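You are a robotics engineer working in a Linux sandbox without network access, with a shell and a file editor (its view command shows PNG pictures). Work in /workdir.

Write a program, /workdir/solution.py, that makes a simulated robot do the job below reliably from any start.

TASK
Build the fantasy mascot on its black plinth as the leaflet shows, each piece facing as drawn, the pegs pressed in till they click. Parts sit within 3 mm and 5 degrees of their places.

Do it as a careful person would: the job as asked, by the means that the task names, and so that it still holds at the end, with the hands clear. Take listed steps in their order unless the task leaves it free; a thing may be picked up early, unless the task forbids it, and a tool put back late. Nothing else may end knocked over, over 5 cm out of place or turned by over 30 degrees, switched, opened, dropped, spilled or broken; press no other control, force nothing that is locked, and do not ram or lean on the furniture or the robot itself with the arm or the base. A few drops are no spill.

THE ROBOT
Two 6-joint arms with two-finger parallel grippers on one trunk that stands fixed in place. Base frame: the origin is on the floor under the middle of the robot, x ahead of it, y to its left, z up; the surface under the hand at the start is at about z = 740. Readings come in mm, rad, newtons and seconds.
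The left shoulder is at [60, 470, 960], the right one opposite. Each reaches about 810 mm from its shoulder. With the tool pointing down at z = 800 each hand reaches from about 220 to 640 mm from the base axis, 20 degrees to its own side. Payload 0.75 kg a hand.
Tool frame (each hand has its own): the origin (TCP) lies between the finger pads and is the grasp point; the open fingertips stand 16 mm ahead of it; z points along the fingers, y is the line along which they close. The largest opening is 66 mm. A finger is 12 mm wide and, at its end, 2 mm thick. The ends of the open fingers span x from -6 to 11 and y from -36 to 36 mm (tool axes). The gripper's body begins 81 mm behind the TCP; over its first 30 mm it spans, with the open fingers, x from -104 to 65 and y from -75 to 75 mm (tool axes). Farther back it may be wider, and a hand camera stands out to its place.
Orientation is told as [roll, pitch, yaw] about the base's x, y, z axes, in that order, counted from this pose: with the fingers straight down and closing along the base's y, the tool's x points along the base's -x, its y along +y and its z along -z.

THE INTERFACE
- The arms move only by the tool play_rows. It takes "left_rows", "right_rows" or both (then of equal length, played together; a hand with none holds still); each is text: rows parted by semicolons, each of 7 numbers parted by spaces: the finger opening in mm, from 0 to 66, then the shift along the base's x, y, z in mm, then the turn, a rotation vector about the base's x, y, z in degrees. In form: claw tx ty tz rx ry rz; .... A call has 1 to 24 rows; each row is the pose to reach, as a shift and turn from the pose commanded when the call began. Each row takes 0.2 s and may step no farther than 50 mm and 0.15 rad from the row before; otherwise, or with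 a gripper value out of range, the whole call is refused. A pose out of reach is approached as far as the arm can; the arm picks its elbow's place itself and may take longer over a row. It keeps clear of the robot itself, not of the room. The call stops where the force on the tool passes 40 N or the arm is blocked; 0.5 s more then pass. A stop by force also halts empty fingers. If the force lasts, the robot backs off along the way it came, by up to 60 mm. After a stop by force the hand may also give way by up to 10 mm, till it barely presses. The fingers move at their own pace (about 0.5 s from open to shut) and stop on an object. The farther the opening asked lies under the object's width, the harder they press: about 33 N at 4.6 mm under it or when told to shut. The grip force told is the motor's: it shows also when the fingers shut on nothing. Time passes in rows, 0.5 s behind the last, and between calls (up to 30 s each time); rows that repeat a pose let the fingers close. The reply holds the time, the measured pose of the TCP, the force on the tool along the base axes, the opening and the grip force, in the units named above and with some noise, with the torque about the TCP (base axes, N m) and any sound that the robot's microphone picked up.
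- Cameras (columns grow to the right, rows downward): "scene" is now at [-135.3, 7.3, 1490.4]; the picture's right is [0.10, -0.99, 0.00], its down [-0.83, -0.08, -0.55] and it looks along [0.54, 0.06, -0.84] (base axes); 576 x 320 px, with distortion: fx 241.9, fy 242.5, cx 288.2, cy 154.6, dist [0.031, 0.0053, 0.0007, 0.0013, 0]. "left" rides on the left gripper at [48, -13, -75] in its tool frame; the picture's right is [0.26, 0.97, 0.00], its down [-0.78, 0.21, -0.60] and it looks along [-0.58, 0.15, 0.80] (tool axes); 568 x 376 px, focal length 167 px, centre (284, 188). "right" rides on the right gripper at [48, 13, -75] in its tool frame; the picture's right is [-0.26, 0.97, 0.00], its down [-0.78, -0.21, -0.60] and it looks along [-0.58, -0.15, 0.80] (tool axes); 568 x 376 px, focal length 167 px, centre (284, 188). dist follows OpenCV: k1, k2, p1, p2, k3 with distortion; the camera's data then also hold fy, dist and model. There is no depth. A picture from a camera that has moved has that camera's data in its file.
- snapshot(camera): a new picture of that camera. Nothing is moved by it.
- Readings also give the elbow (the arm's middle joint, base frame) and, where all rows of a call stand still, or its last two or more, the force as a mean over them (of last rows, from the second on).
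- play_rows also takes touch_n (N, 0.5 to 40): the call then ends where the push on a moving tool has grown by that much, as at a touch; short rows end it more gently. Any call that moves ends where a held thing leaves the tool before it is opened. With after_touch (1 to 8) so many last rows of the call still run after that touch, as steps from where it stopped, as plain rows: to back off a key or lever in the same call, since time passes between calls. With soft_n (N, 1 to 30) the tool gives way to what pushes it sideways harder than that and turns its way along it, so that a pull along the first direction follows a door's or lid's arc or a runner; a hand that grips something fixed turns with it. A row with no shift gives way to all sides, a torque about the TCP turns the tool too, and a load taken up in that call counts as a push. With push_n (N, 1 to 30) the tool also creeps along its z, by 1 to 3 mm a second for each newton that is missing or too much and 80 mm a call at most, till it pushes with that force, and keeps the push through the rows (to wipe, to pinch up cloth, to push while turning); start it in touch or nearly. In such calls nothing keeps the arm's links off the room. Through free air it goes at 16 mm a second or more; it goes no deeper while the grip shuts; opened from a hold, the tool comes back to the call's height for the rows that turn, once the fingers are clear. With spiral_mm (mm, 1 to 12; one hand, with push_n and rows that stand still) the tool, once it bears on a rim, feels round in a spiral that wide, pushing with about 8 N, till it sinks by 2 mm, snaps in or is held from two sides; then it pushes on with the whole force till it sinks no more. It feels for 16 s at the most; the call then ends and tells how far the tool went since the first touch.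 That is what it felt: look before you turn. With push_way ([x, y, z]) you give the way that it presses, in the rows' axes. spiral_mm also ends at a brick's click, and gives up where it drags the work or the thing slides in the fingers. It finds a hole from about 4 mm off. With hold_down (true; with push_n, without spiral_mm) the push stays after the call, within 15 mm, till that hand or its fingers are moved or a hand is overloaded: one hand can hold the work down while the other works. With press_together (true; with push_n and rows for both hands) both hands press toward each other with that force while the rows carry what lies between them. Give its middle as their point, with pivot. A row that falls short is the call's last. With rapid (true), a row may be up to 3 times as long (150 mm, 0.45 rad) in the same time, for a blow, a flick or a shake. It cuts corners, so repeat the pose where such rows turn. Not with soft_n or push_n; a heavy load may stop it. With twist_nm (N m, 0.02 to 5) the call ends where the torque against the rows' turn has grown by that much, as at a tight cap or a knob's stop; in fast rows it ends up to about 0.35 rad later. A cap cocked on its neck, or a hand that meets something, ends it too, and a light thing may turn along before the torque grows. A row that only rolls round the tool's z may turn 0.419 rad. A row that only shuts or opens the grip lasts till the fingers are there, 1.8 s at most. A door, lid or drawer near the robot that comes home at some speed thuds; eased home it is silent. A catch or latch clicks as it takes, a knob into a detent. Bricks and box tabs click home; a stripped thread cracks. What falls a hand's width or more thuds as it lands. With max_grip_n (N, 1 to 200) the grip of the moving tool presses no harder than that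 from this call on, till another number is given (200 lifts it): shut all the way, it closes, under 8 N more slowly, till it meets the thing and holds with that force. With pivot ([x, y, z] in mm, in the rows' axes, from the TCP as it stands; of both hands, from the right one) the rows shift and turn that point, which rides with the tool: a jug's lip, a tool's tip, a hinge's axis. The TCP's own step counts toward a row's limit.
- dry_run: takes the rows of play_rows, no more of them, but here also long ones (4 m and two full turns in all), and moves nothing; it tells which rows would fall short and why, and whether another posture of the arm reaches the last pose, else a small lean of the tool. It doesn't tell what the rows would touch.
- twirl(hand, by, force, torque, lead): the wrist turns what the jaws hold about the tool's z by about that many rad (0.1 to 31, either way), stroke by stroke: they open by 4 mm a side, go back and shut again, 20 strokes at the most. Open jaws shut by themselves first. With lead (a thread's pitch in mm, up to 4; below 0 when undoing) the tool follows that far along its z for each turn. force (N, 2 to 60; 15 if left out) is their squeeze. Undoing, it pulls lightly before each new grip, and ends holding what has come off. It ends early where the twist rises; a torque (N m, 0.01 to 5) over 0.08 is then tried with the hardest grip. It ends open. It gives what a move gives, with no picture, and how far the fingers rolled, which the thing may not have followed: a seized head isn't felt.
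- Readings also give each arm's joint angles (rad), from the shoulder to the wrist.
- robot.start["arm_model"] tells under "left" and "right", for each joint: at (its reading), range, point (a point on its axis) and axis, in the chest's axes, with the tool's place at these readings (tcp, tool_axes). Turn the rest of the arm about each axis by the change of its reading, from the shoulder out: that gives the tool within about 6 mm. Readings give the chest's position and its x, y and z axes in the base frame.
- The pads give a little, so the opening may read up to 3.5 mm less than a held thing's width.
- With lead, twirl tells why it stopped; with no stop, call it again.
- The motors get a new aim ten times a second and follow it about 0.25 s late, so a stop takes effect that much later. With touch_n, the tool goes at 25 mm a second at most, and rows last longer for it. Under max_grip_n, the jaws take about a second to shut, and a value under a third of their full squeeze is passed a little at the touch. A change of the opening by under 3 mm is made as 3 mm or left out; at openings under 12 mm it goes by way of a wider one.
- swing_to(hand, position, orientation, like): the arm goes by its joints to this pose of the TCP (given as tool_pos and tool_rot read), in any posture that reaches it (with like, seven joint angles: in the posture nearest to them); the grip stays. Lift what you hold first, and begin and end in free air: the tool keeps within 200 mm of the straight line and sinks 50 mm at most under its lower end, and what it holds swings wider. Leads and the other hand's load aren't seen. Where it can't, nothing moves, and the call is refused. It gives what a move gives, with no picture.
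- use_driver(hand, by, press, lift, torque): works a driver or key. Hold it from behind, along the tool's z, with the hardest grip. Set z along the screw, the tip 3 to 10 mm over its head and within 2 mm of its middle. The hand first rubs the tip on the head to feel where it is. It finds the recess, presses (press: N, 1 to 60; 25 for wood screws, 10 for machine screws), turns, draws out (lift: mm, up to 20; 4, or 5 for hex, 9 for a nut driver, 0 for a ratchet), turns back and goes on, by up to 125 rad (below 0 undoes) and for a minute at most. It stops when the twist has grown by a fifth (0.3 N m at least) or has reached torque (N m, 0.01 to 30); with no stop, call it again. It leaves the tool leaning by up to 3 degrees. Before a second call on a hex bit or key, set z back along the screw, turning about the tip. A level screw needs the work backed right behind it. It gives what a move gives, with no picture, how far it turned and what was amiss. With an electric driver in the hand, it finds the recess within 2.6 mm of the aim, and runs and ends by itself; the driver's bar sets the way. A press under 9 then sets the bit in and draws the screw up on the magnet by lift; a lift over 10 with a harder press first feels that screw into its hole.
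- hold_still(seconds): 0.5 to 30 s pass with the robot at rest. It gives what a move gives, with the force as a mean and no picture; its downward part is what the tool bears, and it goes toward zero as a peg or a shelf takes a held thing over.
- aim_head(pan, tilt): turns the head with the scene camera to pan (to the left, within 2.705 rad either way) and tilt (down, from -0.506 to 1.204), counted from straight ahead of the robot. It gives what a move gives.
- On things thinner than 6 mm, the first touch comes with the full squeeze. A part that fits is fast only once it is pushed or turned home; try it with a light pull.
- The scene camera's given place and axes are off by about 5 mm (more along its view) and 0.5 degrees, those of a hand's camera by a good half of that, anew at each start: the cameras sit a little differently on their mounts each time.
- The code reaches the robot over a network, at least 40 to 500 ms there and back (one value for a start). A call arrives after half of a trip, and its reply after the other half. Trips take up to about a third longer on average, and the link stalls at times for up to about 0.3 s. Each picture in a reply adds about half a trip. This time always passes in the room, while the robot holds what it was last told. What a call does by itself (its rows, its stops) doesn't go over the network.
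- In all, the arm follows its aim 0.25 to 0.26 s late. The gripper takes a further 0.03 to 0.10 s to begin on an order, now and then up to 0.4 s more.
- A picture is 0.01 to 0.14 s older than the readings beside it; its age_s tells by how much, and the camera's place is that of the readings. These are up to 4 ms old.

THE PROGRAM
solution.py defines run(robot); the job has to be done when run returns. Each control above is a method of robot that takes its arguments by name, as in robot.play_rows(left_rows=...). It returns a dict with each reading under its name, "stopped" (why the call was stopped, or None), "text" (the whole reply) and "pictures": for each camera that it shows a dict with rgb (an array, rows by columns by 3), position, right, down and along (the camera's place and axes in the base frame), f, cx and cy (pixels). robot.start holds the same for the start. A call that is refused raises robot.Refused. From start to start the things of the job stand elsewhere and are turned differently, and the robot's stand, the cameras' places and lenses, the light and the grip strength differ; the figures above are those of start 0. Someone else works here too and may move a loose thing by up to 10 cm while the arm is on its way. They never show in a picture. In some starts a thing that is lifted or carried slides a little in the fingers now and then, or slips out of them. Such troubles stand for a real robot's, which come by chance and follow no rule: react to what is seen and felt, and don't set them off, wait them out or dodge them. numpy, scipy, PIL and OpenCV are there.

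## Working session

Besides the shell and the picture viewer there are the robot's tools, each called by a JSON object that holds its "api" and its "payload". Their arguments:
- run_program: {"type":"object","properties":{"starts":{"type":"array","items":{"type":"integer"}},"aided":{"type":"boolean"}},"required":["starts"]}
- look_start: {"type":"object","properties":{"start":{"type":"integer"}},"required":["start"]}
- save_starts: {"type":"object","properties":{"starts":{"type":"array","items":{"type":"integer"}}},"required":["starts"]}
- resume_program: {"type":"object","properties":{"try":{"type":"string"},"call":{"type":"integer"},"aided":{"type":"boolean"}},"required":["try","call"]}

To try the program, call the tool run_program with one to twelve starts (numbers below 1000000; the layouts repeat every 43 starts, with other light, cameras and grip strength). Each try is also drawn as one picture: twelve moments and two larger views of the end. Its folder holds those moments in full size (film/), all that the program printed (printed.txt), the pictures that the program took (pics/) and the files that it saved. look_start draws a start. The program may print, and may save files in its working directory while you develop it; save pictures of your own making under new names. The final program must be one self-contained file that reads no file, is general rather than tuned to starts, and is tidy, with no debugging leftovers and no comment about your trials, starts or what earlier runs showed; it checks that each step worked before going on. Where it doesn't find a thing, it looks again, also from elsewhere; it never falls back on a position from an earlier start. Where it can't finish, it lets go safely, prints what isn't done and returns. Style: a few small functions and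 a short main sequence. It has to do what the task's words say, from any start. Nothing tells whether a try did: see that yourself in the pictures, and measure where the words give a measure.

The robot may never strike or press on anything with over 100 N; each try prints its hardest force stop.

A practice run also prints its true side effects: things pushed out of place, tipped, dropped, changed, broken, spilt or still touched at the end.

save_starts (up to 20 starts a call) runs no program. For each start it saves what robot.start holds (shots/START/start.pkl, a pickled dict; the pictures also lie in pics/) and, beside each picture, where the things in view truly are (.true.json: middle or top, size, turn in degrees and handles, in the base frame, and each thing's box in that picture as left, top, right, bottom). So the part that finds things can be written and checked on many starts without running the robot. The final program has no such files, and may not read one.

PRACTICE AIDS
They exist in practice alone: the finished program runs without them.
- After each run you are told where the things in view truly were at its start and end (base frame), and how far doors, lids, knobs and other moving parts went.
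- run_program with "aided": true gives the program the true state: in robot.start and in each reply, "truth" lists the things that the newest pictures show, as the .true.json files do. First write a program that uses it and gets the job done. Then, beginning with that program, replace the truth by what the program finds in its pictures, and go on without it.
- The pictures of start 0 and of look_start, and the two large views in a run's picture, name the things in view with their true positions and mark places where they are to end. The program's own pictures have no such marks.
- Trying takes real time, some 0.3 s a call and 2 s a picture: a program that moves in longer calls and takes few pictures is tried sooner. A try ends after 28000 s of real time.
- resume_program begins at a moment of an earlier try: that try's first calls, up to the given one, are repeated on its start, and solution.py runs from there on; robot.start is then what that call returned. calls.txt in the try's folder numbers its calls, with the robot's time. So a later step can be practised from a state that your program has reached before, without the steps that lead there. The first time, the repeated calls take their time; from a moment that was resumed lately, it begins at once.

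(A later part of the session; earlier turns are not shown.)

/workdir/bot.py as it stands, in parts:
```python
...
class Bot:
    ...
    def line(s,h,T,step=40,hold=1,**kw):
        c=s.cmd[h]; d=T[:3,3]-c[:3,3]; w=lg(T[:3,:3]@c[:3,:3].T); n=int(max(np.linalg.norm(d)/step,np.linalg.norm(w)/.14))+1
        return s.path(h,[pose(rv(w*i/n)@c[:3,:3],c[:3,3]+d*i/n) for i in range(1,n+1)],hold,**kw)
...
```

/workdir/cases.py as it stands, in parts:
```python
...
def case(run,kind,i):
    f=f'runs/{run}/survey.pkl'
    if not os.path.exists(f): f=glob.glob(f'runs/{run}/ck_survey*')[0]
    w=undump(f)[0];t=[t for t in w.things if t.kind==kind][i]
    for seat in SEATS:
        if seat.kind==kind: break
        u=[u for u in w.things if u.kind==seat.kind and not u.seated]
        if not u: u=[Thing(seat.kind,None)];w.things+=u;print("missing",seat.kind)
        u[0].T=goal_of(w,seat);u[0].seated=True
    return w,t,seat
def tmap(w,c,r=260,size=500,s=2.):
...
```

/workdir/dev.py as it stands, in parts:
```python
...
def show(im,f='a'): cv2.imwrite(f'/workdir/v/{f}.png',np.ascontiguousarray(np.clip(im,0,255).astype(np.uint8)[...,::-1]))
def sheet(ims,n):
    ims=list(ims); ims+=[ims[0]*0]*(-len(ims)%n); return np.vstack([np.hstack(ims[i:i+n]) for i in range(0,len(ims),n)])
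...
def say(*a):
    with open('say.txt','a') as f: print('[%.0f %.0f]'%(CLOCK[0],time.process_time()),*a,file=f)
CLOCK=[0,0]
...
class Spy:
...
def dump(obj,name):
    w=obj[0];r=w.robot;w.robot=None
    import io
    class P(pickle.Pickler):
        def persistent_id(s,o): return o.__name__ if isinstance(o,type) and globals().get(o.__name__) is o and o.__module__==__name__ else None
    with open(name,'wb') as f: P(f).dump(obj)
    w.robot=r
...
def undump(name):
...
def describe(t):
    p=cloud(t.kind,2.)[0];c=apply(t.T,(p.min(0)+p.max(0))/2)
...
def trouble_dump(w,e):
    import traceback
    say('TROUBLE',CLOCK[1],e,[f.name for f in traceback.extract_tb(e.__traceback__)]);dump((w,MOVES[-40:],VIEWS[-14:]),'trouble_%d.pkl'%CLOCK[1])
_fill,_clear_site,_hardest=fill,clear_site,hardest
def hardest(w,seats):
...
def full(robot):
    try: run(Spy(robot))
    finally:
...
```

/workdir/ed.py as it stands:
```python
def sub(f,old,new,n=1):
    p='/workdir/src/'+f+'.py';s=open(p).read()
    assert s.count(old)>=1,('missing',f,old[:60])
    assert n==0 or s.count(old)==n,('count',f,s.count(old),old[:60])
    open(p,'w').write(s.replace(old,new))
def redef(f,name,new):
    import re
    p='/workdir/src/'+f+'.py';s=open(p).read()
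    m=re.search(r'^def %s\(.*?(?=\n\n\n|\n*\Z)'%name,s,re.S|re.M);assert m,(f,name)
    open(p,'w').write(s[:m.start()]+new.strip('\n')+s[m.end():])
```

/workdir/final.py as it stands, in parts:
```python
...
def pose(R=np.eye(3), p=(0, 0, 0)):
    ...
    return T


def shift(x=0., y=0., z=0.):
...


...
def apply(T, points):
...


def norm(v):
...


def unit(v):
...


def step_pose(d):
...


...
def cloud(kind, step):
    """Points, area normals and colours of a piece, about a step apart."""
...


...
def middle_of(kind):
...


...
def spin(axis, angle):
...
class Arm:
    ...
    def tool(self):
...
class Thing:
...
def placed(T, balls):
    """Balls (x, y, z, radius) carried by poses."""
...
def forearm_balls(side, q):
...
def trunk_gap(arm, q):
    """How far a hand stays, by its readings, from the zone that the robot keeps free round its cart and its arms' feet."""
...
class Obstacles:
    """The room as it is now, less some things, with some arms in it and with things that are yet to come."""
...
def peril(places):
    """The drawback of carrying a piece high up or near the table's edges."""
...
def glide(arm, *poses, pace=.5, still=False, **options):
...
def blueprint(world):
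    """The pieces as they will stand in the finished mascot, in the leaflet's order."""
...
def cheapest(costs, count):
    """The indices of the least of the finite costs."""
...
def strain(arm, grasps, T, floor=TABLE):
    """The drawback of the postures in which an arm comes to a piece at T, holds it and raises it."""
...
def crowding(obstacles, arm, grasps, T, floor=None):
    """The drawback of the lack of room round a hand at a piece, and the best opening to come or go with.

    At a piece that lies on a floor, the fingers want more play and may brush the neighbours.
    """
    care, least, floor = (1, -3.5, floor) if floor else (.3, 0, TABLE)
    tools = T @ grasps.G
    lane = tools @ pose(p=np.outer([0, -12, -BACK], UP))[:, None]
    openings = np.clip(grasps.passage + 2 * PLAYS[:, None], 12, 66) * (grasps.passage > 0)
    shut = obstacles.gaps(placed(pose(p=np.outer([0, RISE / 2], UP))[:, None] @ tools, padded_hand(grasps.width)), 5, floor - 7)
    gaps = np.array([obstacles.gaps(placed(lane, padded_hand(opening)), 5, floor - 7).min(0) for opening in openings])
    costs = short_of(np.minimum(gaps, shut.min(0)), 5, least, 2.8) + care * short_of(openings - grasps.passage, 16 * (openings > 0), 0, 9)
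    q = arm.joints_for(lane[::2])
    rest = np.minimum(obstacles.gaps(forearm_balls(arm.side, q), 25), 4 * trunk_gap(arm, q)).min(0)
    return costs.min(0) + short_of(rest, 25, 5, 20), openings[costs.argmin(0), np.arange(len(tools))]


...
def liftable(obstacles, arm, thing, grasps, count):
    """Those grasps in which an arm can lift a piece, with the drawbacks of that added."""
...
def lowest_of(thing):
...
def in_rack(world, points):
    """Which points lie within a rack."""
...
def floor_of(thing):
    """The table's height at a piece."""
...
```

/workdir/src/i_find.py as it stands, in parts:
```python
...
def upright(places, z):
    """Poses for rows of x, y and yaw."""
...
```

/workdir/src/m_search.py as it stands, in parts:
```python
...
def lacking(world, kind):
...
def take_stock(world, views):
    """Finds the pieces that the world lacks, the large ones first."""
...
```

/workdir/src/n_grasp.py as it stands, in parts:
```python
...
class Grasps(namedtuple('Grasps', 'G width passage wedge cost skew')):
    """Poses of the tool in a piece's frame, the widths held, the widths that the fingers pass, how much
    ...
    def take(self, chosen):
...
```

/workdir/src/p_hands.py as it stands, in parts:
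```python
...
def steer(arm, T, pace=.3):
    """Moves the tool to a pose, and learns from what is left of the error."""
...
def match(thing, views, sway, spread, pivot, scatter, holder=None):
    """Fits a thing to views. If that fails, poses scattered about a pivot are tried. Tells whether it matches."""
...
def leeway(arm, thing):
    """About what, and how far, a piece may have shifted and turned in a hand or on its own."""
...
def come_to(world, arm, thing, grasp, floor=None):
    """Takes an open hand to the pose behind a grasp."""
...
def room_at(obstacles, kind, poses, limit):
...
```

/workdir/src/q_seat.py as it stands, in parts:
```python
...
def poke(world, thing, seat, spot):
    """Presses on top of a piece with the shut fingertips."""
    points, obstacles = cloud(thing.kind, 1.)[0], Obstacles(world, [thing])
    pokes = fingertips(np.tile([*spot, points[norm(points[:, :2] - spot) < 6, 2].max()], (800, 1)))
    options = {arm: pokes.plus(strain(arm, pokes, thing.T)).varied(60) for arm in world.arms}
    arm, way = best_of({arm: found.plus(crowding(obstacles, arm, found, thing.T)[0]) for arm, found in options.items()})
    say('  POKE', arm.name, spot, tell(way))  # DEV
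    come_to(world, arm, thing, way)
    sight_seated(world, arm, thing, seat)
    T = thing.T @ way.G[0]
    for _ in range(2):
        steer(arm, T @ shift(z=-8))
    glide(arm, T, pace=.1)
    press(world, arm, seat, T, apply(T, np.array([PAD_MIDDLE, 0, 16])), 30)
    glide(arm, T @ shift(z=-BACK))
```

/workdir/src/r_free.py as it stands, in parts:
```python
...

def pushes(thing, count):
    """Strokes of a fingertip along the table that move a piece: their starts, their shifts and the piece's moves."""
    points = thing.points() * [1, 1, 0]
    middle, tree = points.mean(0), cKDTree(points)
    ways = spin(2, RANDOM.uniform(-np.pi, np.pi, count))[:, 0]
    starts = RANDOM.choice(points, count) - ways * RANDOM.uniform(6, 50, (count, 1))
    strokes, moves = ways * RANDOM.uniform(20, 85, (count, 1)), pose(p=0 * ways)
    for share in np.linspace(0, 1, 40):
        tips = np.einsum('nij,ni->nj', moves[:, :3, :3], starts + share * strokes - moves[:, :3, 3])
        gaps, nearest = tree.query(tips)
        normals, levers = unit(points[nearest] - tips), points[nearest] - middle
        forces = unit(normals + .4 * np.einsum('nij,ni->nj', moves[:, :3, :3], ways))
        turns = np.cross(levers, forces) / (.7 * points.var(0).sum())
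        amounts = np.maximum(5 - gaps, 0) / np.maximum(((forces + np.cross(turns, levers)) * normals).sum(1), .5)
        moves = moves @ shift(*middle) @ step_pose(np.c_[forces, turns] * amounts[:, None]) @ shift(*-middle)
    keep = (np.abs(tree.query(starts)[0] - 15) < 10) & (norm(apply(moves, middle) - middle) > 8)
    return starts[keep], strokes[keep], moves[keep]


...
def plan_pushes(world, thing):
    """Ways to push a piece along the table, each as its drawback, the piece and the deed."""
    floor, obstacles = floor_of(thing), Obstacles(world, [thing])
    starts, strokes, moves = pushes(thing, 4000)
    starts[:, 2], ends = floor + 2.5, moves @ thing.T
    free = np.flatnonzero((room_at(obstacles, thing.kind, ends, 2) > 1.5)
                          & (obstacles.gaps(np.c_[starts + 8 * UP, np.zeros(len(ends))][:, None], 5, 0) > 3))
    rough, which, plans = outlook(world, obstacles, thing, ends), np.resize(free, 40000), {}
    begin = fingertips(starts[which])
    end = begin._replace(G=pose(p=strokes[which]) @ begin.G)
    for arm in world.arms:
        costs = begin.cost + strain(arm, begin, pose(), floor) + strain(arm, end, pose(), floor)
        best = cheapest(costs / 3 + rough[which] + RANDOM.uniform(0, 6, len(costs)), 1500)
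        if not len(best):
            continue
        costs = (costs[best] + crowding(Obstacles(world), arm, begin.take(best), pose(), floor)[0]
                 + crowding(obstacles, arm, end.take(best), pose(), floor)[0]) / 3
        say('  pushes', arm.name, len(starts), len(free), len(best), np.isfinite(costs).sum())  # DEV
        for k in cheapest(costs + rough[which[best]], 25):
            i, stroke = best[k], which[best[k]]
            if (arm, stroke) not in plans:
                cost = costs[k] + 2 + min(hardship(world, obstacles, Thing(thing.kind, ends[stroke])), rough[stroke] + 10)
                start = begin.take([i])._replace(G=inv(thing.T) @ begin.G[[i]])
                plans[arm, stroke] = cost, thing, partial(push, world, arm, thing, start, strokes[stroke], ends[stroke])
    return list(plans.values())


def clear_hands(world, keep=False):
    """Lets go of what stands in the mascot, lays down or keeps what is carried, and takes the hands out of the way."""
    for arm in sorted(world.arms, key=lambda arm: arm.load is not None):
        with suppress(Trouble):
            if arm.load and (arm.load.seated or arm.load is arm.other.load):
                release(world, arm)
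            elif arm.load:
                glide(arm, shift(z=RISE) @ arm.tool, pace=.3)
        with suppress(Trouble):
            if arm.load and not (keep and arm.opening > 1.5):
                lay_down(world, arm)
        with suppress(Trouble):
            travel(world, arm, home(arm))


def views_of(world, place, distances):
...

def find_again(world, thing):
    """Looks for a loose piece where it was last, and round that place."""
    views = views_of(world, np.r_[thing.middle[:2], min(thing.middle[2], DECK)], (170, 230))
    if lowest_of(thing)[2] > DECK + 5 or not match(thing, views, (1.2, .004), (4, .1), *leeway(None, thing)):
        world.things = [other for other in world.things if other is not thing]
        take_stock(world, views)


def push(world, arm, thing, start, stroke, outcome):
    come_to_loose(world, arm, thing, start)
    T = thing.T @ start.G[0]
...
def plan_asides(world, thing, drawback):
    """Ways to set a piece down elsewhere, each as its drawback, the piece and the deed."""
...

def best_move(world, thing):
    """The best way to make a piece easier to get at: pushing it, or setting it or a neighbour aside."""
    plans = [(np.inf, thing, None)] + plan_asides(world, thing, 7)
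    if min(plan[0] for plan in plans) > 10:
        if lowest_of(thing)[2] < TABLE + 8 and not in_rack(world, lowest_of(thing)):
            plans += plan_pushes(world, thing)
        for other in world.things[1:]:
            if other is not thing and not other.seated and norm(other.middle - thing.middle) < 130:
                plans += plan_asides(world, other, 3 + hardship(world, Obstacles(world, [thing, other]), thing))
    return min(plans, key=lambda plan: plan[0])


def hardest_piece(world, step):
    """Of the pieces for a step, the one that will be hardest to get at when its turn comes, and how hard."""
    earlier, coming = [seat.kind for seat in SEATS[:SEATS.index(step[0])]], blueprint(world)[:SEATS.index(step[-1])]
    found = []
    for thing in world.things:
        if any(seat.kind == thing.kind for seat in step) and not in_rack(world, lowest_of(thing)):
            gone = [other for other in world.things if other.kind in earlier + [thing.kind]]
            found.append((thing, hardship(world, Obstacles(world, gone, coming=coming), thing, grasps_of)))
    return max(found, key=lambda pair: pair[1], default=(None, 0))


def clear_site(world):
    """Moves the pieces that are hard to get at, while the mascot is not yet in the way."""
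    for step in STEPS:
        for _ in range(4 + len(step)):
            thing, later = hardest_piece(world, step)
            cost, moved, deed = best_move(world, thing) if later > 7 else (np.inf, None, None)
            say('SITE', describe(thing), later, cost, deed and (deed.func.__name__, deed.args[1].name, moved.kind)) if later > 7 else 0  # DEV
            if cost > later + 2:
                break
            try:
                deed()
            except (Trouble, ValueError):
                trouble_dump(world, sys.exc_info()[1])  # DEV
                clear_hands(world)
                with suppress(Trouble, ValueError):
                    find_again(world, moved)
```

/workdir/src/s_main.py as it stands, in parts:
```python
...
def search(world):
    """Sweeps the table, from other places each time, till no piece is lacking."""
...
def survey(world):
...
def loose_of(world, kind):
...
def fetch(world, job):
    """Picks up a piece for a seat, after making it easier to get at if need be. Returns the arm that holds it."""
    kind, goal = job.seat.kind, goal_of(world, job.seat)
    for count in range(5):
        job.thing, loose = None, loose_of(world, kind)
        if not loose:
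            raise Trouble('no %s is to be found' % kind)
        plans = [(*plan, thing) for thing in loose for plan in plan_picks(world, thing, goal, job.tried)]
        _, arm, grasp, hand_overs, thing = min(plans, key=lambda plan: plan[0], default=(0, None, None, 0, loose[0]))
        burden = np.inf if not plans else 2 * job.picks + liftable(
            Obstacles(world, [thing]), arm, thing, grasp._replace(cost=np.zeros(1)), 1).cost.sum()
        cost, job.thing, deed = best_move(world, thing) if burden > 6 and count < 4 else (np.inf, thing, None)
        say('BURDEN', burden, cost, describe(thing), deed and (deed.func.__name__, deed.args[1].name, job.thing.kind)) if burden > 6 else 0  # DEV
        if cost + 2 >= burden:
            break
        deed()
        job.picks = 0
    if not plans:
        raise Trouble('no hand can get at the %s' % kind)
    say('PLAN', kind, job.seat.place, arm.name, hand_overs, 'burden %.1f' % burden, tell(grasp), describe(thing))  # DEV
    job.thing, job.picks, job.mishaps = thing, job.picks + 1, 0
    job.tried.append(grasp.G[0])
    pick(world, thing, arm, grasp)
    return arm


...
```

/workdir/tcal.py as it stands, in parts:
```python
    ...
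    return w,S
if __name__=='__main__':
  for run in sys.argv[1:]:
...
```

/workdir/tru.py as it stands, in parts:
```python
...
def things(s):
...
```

```bash
cd /workdir && cat > e.py <<'E'
from ed import *
redef('n_grasp','fingertips','''
def fingertips(places, angles, openings=0.):
    """Poses of a hand, for rows of bearing, lean and roll, in which its fingertips end at places."""
    R = spin(2, angles[:, 0]) @ spin(1, angles[:, 1]) @ DOWN @ spin(2, angles[:, 2])
    widths, slopes = openings + np.zeros(len(R)), np.abs(R[:, 2])
    G = pose(R, places + np.outer(6 * slopes[:, 0] + (2 + widths / 2) * slopes[:, 1], UP)) @ shift(-PAD_MIDDLE, 0, -16)
    return Grasps(G, widths, 0 * widths, 0 * widths, 3 - 3 * slopes[:, 2], 0 * G[:, 0, :3])
''')
sub('q_seat',"    pokes = fingertips(np.tile([*spot, points[norm(points[:, :2] - spot) < 6, 2].max()], (800, 1)))\n",
"    top = np.r_[spot, points[norm(points[:, :2] - spot) < 6, 2].max()]\n    pokes = fingertips(top, RANDOM.uniform([-np.pi, 0, -np.pi], [np.pi, 1, np.pi], (1500, 3)))\n")
sub('o_plan',"openings = np.clip(grasps.passage + 2 * PLAYS[:, None], 12, 66) * (grasps.passage > 0)","openings = np.where(grasps.passage > 0, np.clip(grasps.passage + 2 * PLAYS[:, None], 12, 66), grasps.width)")
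sub('o_plan',"16 * (openings > 0), 0, 9)","16 * (grasps.passage > 0), 0, 9)")
sub('o_plan',"""    rest = np.minimum(obstacles.gaps(forearm_balls(arm.side, q), 25), 4 * trunk_gap(arm, q)).min(0)
""","""    rest = np.minimum(obstacles.gaps(forearm_balls(arm.side, q), 25), 4 * trunk_gap(arm, q)).min(0)
    rest = np.minimum(rest, 4 * (placed(tools, PALM) @ [0, 0, 1, -1] - floor).min(1))
""")
s=open('src/r_free.py').read()
a=s.index('def pushes(');b=s.index('def clear_hands(')
s=s[:a].rstrip('\n')+'''

# The middles of the balls of 4 mm radius that stand for a fingertip.
TIP = np.array([[x, y, z] for x in (1.5, 6.5) for y, z in ((0, 13), (1, 6), (3, -2))])


def dot(a, b):
    return (a * b).sum(-1, keepdims=True)


def tip_balls(hands):
    balls = TIP + np.multiply.outer(hands.width, [[0, .5, 0]])
    return apply(hands.G, np.concatenate([balls, balls * [1, -1, 1]], 1))


def slid(thing, hands, strokes):
    """The poses in which strokes of the fingertips may leave a piece; what is not known is drawn by chance."""
    points, count = thing.points(1.), len(strokes)
    middle, tree, moves, riding = points.mean(0), cKDTree(points), pose(p=0 * strokes), np.zeros(count, bool)
    friction, radii = RANDOM.uniform(.15, .6, (count, 1)), RANDOM.uniform(.45, .9, (count, 1)) * norm(points[:, :2].std(0))
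    balls = tip_balls(hands) + RANDOM.normal(size=(count, 1, 3)) * [2, 2, .7]
    for share in np.linspace(0, 1, 45):
        tips = apply(inv(moves), balls + share * strokes[:, None])
        gaps, nearest = tree.query(tips, distance_upper_bound=4)
        i = np.flatnonzero((gaps.min(1) < 4) & ~riding)
        j = gaps[i].argmin(1)
        touches = points[nearest[i, j]]
        normals = unit(touches - tips[i, j]) * [1, 1, 0]
        riding[i], normals = norm(normals) < .45, unit(normals)
        ways, swings = np.einsum('nij,ni->nj', moves[i, :3, :3], strokes[i]), np.cross(UP, touches - middle) / radii[i]
        sticking, tangents = ways - swings * dot(swings, ways) / (1 + dot(swings, swings)), np.cross(UP, normals)
        slants = dot(sticking, tangents) / np.maximum(dot(sticking, normals), .1)
        forces = normals + tangents * np.clip(slants, -friction[i], friction[i])
        forces *= (4 - gaps[i, j, None]) / np.maximum(dot(forces + swings * dot(swings, forces), normals), .5)
        moves[i] = moves[i] @ shift(*middle) @ step_pose(np.c_[forces, UP * dot(swings, forces) / radii[i]]) @ shift(*-middle)
    return moves @ thing.T


def hardship(world, obstacles, thing, source=pinches_of):
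    """The drawback of the better ways to lift a piece."""
    costs = [liftable(obstacles, arm, thing, source(thing.kind), 60).cost for arm in world.arms]
    return np.sort(np.r_[np.concatenate(costs), 30, 30, 30])[:3] @ [.7, .2, .1]


def outlook(world, obstacles, thing):
    """A measure for poses of a piece: the drawback of the way that is left to one from which it is easy to lift."""
    moves = upright(RANDOM.normal(size=(1200, 3)) * [1, 1, .02] * RANDOM.uniform(20, 80, (1200, 1)), 0)
    goals = shift(*thing.middle) @ moves @ shift(*-thing.middle) @ thing.T
    goals = goals[room_at(obstacles, thing.kind, goals, 3) > 2][:250]
    drawbacks = [hardship(world, obstacles, Thing(thing.kind, T), grasps_of) for T in goals]
    marks, room = RANDOM.choice(cloud(thing.kind, 4.)[0], 25), room_at(obstacles, thing.kind, thing.T, 2)

    def drawback(poses):
        ways = cdist(*(apply(T, marks).reshape(-1, 75) / 5 for T in (poses, goals)))
        places = apply(poses, middle_of(thing.kind))
        far = np.hypot(places[:, 0] - 60, np.abs(places[:, 1]) - 470) - 670
        jam = np.clip(room - room_at(obstacles, thing.kind, poses, 2), 0, 6)
        return (ways / 5 + drawbacks).min(1, initial=60) + (np.maximum(far, 0) / 20) ** 2 + (jam / 1.5) ** 2 + 2 * peril(places)
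    return drawback


def stroking(rows, floor):
    """Rows of x, y, their shifts, bearing, lean, roll and opening as hands on the table and their strokes."""
    hands = fingertips(np.c_[rows[:, :2], np.full(len(rows), floor)], rows[:, 4:7], rows[:, 7] * (rows[:, 7] > 14))
    return hands, np.c_[rows[:, 2:4], np.zeros(len(rows))]


def weigh_pushes(world, arm, thing, rows, drawback):
    """The best of rows that tell pushes, and their drawbacks with that of what they may lead to."""
    floor, tree = floor_of(thing), cKDTree(thing.points())
    hands, strokes = stroking(rows, floor)
    stages = [hands._replace(G=pose(p=share * strokes) @ hands.G) for share in (0, .5, 1)]
    costs = hands.cost + sum(strain(arm, stage, pose(), floor - 6) for stage in stages[::2])
    i = cheapest(costs + RANDOM.uniform(0, 8, len(rows)), 8000)
    i = i[np.abs(tree.query(tip_balls(hands.take(i)))[0].min(1) - 16) < 8][:2500]
    if not len(i):
        return rows[i], costs[i]
    outcomes = np.zeros(len(rows))
    outcomes[i] = drawback(slid(thing, hands.take(i), strokes[i]))
    i = i[cheapest(costs[i] / 3 + outcomes[i], 500)]
    for stage, without in zip(stages, ([], [thing], [thing])):
        costs[i] += crowding(Obstacles(world, without), arm, stage.take(i), pose(), floor)[0]
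    i = i[np.argsort(costs[i] / 3 + outcomes[i])[:60]]
    many = np.repeat(i, 10)
    costs = costs[i] / 3 + drawback(slid(thing, hands.take(many), strokes[many])).reshape(-1, 10).mean(1)
    return rows[i[cheapest(costs, 25)]], costs[cheapest(costs, 25)]


def plan_pushes(world, thing):
    """Ways to push a piece toward a better place, each as its drawback, the piece and the deed."""
    drawback, plans, count = outlook(world, Obstacles(world, [thing]), thing), [], 40000
    for arm in world.arms:
        ways = spin(2, RANDOM.uniform(-np.pi, np.pi, count))[:, 0, :2]
        starts = RANDOM.choice(thing.points(), count)[:, :2] - ways * RANDOM.uniform(10, 45, (count, 1))
        rows = np.c_[starts, ways * RANDOM.uniform(25, 85, (count, 1)),
                     RANDOM.uniform([-np.pi, 0, -np.pi, -10], [np.pi, 1, np.pi, 50], (count, 4))]
        rows, costs = weigh_pushes(world, arm, thing, rows, drawback)
        for spread in (1, .5):
            if len(rows):
                changes = RANDOM.normal(size=(1500, 8)) * [6, 6, 12, 12, .2, .1, .3, 6] * spread
                rows, costs = weigh_pushes(world, arm, thing, np.r_[rows, RANDOM.choice(rows, 1500) + changes], drawback)
        say('  pushes', arm.name, drawback(thing.T[None]), costs[:3], rows[:1].round(1))  # DEV
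        if len(rows) and costs[0] < drawback(thing.T[None])[0]:
            deed = partial(push, world, arm, thing, *stroking(rows[:1], floor_of(thing)))
            plans.append((min(5 + costs[0], 18 + costs[0] / 20), thing, deed))
    return plans


'''+s[b:]
open('src/r_free.py','w').write(s)
redef('r_free','find_again','''
def find_again(world, thing):
    """Looks for a loose piece where it was last, then round that place, then all over the table."""
    views = views_of(world, np.r_[thing.middle[:2], min(thing.middle[2], DECK)], (170, 230))
    if lowest_of(thing)[2] > DECK + 5 or not match(thing, views, (1.2, .004), (4, .1), *leeway(None, thing)):
        world.things = [other for other in world.things if other is not thing]
        take_stock(world, views)
        if lacking(world, thing.kind):
            search(world)
''')
redef('r_free','push','''
def push(world, arm, thing, hands, strokes):
    """Lowers the fingertips onto the table beside a piece and strokes along it."""
    was = thing.T  # DEV
    come_to(world, arm, thing, hands._replace(G=inv(thing.T) @ hands.G), floor_of(thing))
    for _ in range(2):
        steer(arm, hands.G[0] @ shift(z=-14), .4)
    glide(arm, hands.G[0], shift(z=-3) @ hands.G[0], pace=.15)
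    T = shift(z=arm.tool[2, 3] - hands.G[0, 2, 3]) @ hands.G[0]
    say('  touch', (arm.tool - hands.G[0])[:3, 3].round(1), arm.force)  # DEV
    glide(arm, T, shift(*strokes[0]) @ T, pace=.15)
    say('  stroked', (arm.tool - T)[:3, 3].round(1), arm.force)  # DEV
    thing.T = slid(thing, hands, strokes)[0]
    outcome = thing.T  # DEV
    back = shift(*-5 * unit(strokes[0])) @ arm.tool
    glide(arm, back, back @ shift(z=-BACK), pace=.3)
    find_again(world, thing)
    now = min(loose_of(world, thing.kind), key=lambda other: norm(other.middle - thing.middle), default=thing); dump((world, was, hands, strokes, now.T), 'push_%d.pkl' % CLOCK[1])  # DEV
    say('  PUSHED', strokes[0].round(), hands.width, 'expected', describe(Thing(thing.kind, outcome)), 'got', describe(now))  # DEV
''')
redef('r_free','best_move','''
def best_move(world, thing, misses):
    """The best way to make a piece easier to get at: setting it or a neighbour aside, or pushing it."""
    plans = [(np.inf, thing, None)] + plan_asides(world, thing, 5 + 3 * misses)
    if min(plan[0] for plan in plans) > 10:
        if lowest_of(thing)[2] < TABLE + 8 and not in_rack(world, lowest_of(thing)):
            plans += plan_pushes(world, thing)
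        for other in world.things[1:]:
            apart = norm((other.middle - thing.middle)[:2])
            if other is not thing and not other.seated and apart < 130:
                rest = hardship(world, Obstacles(world, [thing, other]), thing)
                plans += plan_asides(world, other, min(3 + rest, 15 + apart / 6))
    return min(plans, key=lambda plan: plan[0])
''')
redef('r_free','hardest_piece','''
def hardest_piece(world, kind):
    """Of the pieces of a kind, the one that will be hardest to get at when its turn comes, and how hard."""
    step = next(step for step in STEPS if any(seat.kind == kind for seat in step))
    earlier = [seat.kind for seat in SEATS[:SEATS.index(step[0])]] + [kind]
    obstacles = Obstacles(world, [thing for thing in world.things if thing.kind in earlier],
                          coming=blueprint(world)[:SEATS.index(step[-1])])
    found = [(thing, hardship(world, obstacles, thing, grasps_of))
             for thing in loose_of(world, kind) if not in_rack(world, lowest_of(thing))]
    return max(found, key=lambda pair: pair[1], default=(None, 0))
''')
redef('r_free','clear_site','''
def clear_site(world):
    """Moves the pieces that are hard to get at, while the mascot is not yet in the way."""
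    for kind in dict.fromkeys(seat.kind for seat in SEATS):
        misses = 0
        for _ in range(14):
            thing, later = hardest_piece(world, kind)
            cost, moved, deed = best_move(world, thing, misses) if later > 7 else (np.inf, None, None)
            say('SITE', describe(thing), later, cost, deed and (deed.func.__name__, deed.args[1].name, moved.kind)) if later > 7 else 0  # DEV
            if cost > later:
                break
            try:
                deed()
            except (Trouble, ValueError):
                trouble_dump(world, sys.exc_info()[1])  # DEV
                misses += 1
                clear_hands(world)
                with suppress(Trouble, ValueError):
                    find_again(world, moved)
''')
sub('s_main',"best_move(world, thing) if burden > 6 and count < 4","best_move(world, thing, job.mishaps) if burden > 9 and count < 4")
sub('s_main',"if cost + 2 >= burden:","if cost + 4 >= burden:")
E
python3 e.py && cat > t4.py <<'E'
from cases import *
import dev
dev.say=lambda *a:print('    ',*a)
def simulate(w,t,n=6,size=260):
    ims=[];c0=t.middle
    for k in range(n):
        t0=time.time();t,h=hardest_piece(w,t.kind);cost,who,deed=best_move(w,t,0) if h>7 else (99,t,None)
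        print('  hardship %.1f best %.1f'%(h,cost),deed and(deed.func.__name__,deed.args[1].name,who.kind),'%.0f s'%(time.time()-t0),flush=True)
        im=tmap(w,c0,130,size);P=lambda p:tuple(np.round(np.array([c0[1]-p[1],c0[0]-p[0]])*size/260+size/2).astype(int).tolist())
        if cost>h: deed=None
        if deed and deed.func is push:
            _,arm,_,hands,strokes=deed.args
            for s in(1,-1):
                tip=apply(hands.G[0],np.array([4,s*hands.width[0]/2,16.]));cv2.arrowedLine(im,P(tip),P(tip+strokes[0]),(255,0,0),1);cv2.line(im,P(tip),P(tip-40*hands.G[0,:3,2]),(0,0,0),2)
            t.T=slid(t,hands,strokes)[0]
        ims.append(im)
        if not deed or deed.func is set_aside and who is t: break
        if deed.func is set_aside: w.things.remove(who)
    return ims+[ims[0]*0]*(n-len(ims))
if __name__=='__main__':
  ims=[]
  for a in sys.argv[2:]:
    run,k=a.split(':');k=k.replace('_',' ')
    w=undump(f'runs/{run}/survey.pkl')[0];print(run,k);ims+=simulate(w,hardest_piece(w,k)[0])
    show(sheet(ims,6),sys.argv[1])
E
(timeout 560 python3 t4.py a 045_start98:right_wing 045_start98:left_ear 045_start98:hind_leg 045_start91:right_horn > o1.txt 2>&1 &) ; timeout 560 python3 t4.py b 045_start111:right_wing 045_start102:right_wing 045_start102:right_ear 045_start102:right_horn > o2.txt 2>&1; sleep 5; cat o1.txt o2.txt | cut -c1-170
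```

```text
045_start98 right wing
       pushes left [36.597] [37.217 37.296 37.39 ] [[589.6  66.3   6.7  -6.    2.1   0.6   2.4  27.1]]
       pushes right [36.597] [] []
  hardship 30.0 best 41.7 ('set_aside', 'right', 'left ear') 12 s
045_start98 left ear
       pushes left [11.831] [] []
       pushes right [11.831] [10.183 10.213 10.243] [[650.6 -75.  -34.3  10.1  -2.5   0.7  -1.   12.7]]
  hardship 30.0 best 15.2 ('push', 'right', 'left ear') 10 s
       pushes left [6.563] [] []
       pushes right [6.563] [7.089 7.09  7.101] [[613.9 -86.8  -1.8   0.8  -2.2   0.7  -2.7  12.3]]
  hardship 30.0 best 13.4 ('set_aside', 'right', 'left ear') 10 s
045_start98 hind leg
       pushes left [6.651] [3.693 3.904 4.026] [[690.7 392.2   1.3 -47.    2.7   0.5   2.8  39.1]]
       pushes right [6.651] [] []
  hardship 30.0 best 8.7 ('push', 'left', 'hind leg') 24 s
  hardship 2.1 best 99.0 None 0 s
045_start91 right horn
       pushes left [13.567] [] []
       pushes right [13.567] [] []
  hardship 30.0 best 23.8 ('set_aside', 'right', 'right horn') 27 s
045_start111 right wing
       pushes left [34.69] [] []
       pushes right [34.69] [35.098 35.122 35.146] [[ 671.1 -206.8   -0.1   17.3   -2.6    0.6   -2.7   18.3]]
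  hardship 30.0 best inf None 14 s
045_start102 right wing
       pushes left [23.25] [23.662 23.774 23.786] [[585.7  38.9   3.4  16.7   2.4   0.6  -1.2  52.6]]
       pushes right [23.25] [] []
  hardship 30.0 best 16.1 ('set_aside', 'right', 'hind leg') 11 s
       pushes left [21.222] [21.707 21.724 21.73 ] [[585.1  37.5  16.9  28.9   2.3   0.6  -1.8  34.9]]
       pushes right [21.222] [] []
  hardship 30.0 best 12.2 ('set_aside', 'right', 'right wing') 11 s
045_start102 right ear
       pushes left [11.767] [] []
       pushes right [11.767] [11.708 11.762 11.774] [[ 612.2 -143.8    1.   -30.4   -2.5    0.4    0.7   -9.9]]
  hardship 30.0 best 11.9 ('set_aside', 'right', 'right ear') 12 s
045_start102 right horn
       pushes left [5.015] [] []
       pushes right [5.015] [5.015 5.015 5.015] [[ 313.3 -193.4  -13.6  -26.7    0.4    0.    -2.8   45.6]]
  hardship 11.5 best 14.8 ('set_aside', 'right', 'spine') 44 s
```

```bash
cd /workdir && cat > e.py <<'E'
from ed import *
redef('r_free','weigh_pushes','''
def weigh_pushes(world, arm, thing, rows, drawback):
    """Of rows that tell pushes the best that gain something, and their drawbacks with that of their outcomes."""
    floor, tree, now = floor_of(thing), cKDTree(thing.points()), drawback(thing.T[None])
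    hands, strokes = stroking(rows, floor)
    stages = [hands._replace(G=pose(p=share * strokes) @ hands.G) for share in (0, .5, 1)]
    costs, outcomes = hands.cost + sum(strain(arm, stage, pose(), floor - 6) for stage in stages[::2]), np.zeros(len(rows))
    i = cheapest(costs + RANDOM.uniform(0, 30, len(rows)), 10000)
    i = i[np.abs(tree.query(tip_balls(hands.take(i)))[0].min(1) - 16) < 8][:3000]
    n = [np.isfinite(costs).sum(), len(i)]  # DEV
    for repeats, kept in ((1, 600), (3, 100), (12, 25)):
        if len(i):
            many = np.repeat(i, repeats)
            outcomes[i] = drawback(slid(thing, hands.take(many), strokes[many])).reshape(-1, repeats).mean(1)
            i = i[cheapest(np.where(outcomes[i] < now - 1, costs[i] / 4 + outcomes[i], np.inf), kept)]
        n.append(len(i))  # DEV
        if len(i) and repeats == 1:
            for stage, without in zip(stages, ([], [thing], [thing])):
                costs[i] += crowding(Obstacles(world, without), arm, stage.take(i), pose(), floor)[0]
            i = i[np.isfinite(costs[i])]
            n.append(len(i))  # DEV
    say('    weigh', n, now, outcomes[i[:2]], costs[i[:2]], rows[i[:1]].round(1))  # DEV
    return rows[i], costs[i] / 4 + outcomes[i]
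''')
redef('r_free','plan_pushes','''
def plan_pushes(world, thing):
    """Ways to push a piece toward a better place, each as its drawback, the piece and the deed."""
    drawback, plans, count = outlook(world, Obstacles(world, [thing]), thing), [], 50000
    for arm in world.arms:
        ways = spin(2, RANDOM.uniform(-np.pi, np.pi, count))[:, 0, :2]
        starts = RANDOM.choice(thing.points(), count)[:, :2] - ways * RANDOM.uniform(10, 45, (count, 1))
        bearings = np.arctan2(470 * arm.side - starts[:, 1], 60 - starts[:, 0]) + RANDOM.uniform(-1.46, 1.46, count) ** 3
        rows = np.c_[starts, ways * RANDOM.uniform(25, 85, (count, 1)), bearings,
                     RANDOM.uniform([0, -np.pi, -10], [1, np.pi, 50], (count, 3))]
        rows, costs = weigh_pushes(world, arm, thing, rows, drawback)
        for spread in (1, .5):
            if len(rows):
                changes = RANDOM.normal(size=(1500, 8)) * [6, 6, 12, 12, .2, .1, .3, 6] * spread
                rows, costs = weigh_pushes(world, arm, thing, np.r_[rows, RANDOM.choice(rows, 1500) + changes], drawback)
        if len(rows):
            deed = partial(push, world, arm, thing, *stroking(rows[:1], floor_of(thing)))
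            plans.append((min(5 + costs[0], 18 + costs[0] / 20), thing, deed))
    return plans
''')
E
python3 e.py; (timeout 560 python3 t4.py a 045_start98:right_wing 045_start98:left_ear 045_start91:right_horn > o1.txt 2>&1 &) ; timeout 560 python3 t4.py b 045_start111:right_wing 045_start102:right_wing 045_start102:right_ear  > o2.txt 2>&1; sleep 15; cat o1.txt o2.txt | sed 's/np.int64//' | cut -c1-170
```

```text
045_start98 right wing
         weigh [(1792), 736, 55, 0, 0, 0] [36.597] [] [] []
         weigh [(260), 104, 3, 0, 0, 0] [36.597] [] [] []
  hardship 30.0 best 40.1 ('set_aside', 'right', 'left ear') 7 s
045_start98 left ear
         weigh [(1), 0, 0, 0, 0] [11.75] [] [] []
         weigh [(3265), 1238, 54, 8, 6, 5] [11.75] [6.871 7.609] [7.667 9.024] [[620.5 -21.4   2.8 -40.1  -2.3   0.8  -2.5   2.8]]
         weigh [(291), 143, 87, 45, 38, 25] [11.75] [6.756 7.663] [7.667 6.974] [[620.5 -21.4   2.8 -40.1  -2.3   0.8  -2.5   2.8]]
         weigh [(604), 401, 305, 293, 100, 25] [11.75] [7.034 6.914] [5.014 5.798] [[617.9 -20.    9.9 -50.9  -2.3   0.7   2.2   7.7]]
  hardship 30.0 best 13.3 ('push', 'right', 'left ear') 7 s
         weigh [(2), 0, 0, 0, 0] [8.949] [] [] []
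         weigh [(3348), 1229, 26, 8, 8, 6] [8.949] [7.114 6.968] [4.25  5.346] [[650.4 -74.2 -25.8   6.7  -2.5   0.6  -1.9  22.5]]
         weigh [(407), 241, 61, 55, 34, 25] [8.949] [6.251 6.466] [6.144 5.346] [[658.2 -76.4 -36.9   4.8  -2.6   0.7  -3.1  25.4]]
         weigh [(720), 578, 282, 279, 100, 25] [8.949] [5.967 6.117] [4.96  4.869] [[653.6 -75.7 -42.3   7.8  -2.6   0.7  -2.4  15.2]]
  hardship 30.0 best 12.2 ('push', 'right', 'left ear') 6 s
  hardship 15.0 best 9.3 ('set_aside', 'right', 'left ear') 0 s
045_start111 right wing
         weigh [(0), 0, 0, 0, 0] [34.69] [] [] []
         weigh [(2519), 890, 1, 0, 0, 0] [34.69] [] [] []
  hardship 30.0 best inf None 6 s
045_start102 right wing
         weigh [(296), 96, 0, 0, 0] [23.328] [] [] []
         weigh [(13), 7, 0, 0, 0] [23.328] [] [] []
  hardship 30.0 best 16.1 ('set_aside', 'right', 'hind leg') 6 s
         weigh [(358), 124, 0, 0, 0] [22.462] [] [] []
         weigh [(16), 10, 1, 0, 0, 0] [22.462] [] [] []
  hardship 30.0 best 12.2 ('set_aside', 'right', 'right wing') 7 s
045_start102 right ear
         weigh [(0), 0, 0, 0, 0] [11.218] [] [] []
         weigh [(16334), 3000, 241, 0, 0, 0] [11.218] [] [] []
  hardship 30.0 best 12.2 ('set_aside', 'right', 'right ear') 5 s
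```

```bash
cd /workdir && cat > t9.py <<'E'
from cases import *
ims=[]
for run,k in (('045_start98','right wing'),('045_start102','right wing'),('045_start111','right wing')):
    w=undump(f'runs/{run}/survey.pkl')[0];t=hardest_piece(w,k)[0];c0=t.middle;size=480;floor=floor_of(t)
    im=tmap(w,c0,110,size);P=lambda p:tuple(np.round(np.array([c0[1]-p[1],c0[0]-p[0]])*size/220+size/2).astype(int).tolist())
    ob=Obstacles(w,[t]+[u for u in w.things[1:] if u.kind.endswith('leg')])
    for arm,col in zip(w.arms,((0,0,255),(255,0,0))):
        n=60000;xy=c0[:2]+RANDOM.uniform(-100,100,(n,2));b=np.arctan2(470*arm.side-xy[:,1],60-xy[:,0])+RANDOM.normal(size=n)*.25
        rows=np.c_[xy,0*xy,b,RANDOM.uniform([.3,-np.pi,0],[1.1,np.pi,0],(n,3))];h,_=stroking(rows,floor)
        i=np.flatnonzero(np.isfinite(strain(arm,h,pose(),floor-6)))[:6000];c=crowding(ob,arm,h.take(i),pose(),floor)[0];i=i[c<8]
        d=norm(xy[i]-[60,470*arm.side]);o=np.argsort(-d)[:3];print(run,arm.name,len(i),d[o],rows[i[o],5:7].ravel())
        for p in xy[i]: cv2.circle(im,P(p),1,col,-1)
    ims.append(im)
    p=t.points(.7);hm=np.zeros((size,size,3),np.uint8)
    for key,sg in((0,1),(1,-1)):
        pass
    o=np.argsort(-p[:,2]);u=np.array([P(x) for x in p[o]]);
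    for (a,b),z in zip(u,p[o,2]-floor): cv2.circle(hm,(int(a),int(b)),1,[int(v) for v in cv2.applyColorMap(np.uint8([[min(z*25,255)]]),cv2.COLORMAP_JET)[0,0,::-1]],-1)
    ims.append(hm);print('top',p[:,2].max()-floor)
show(sheet(ims[::2]+ims[1::2],3))
E
python3 t9.py
```

```text
045_start98 left 1686 [719.263 718.218 718.179] [ 0.744 -2.174  0.756 -2.193  0.804 -3.125]
045_start98 right 786 [724.851 722.465 721.915] [ 0.788 -2.925  0.78  -2.214  0.78  -2.372]
top 15.217786449391497
045_start102 left 3123 [720.875 720.302 720.021] [0.772 2.648 0.761 2.241 0.757 2.455]
045_start102 right 1597 [719.341 718.793 718.7  ] [ 0.764 -2.626  0.726 -0.941  0.754 -2.674]
top 15.035356883141503
045_start111 left 0 [] []
045_start111 right 742 [723.129 722.35  720.493] [ 0.808  2.49   0.767  3.12   0.783 -2.566]
top 15.447290644520876
```

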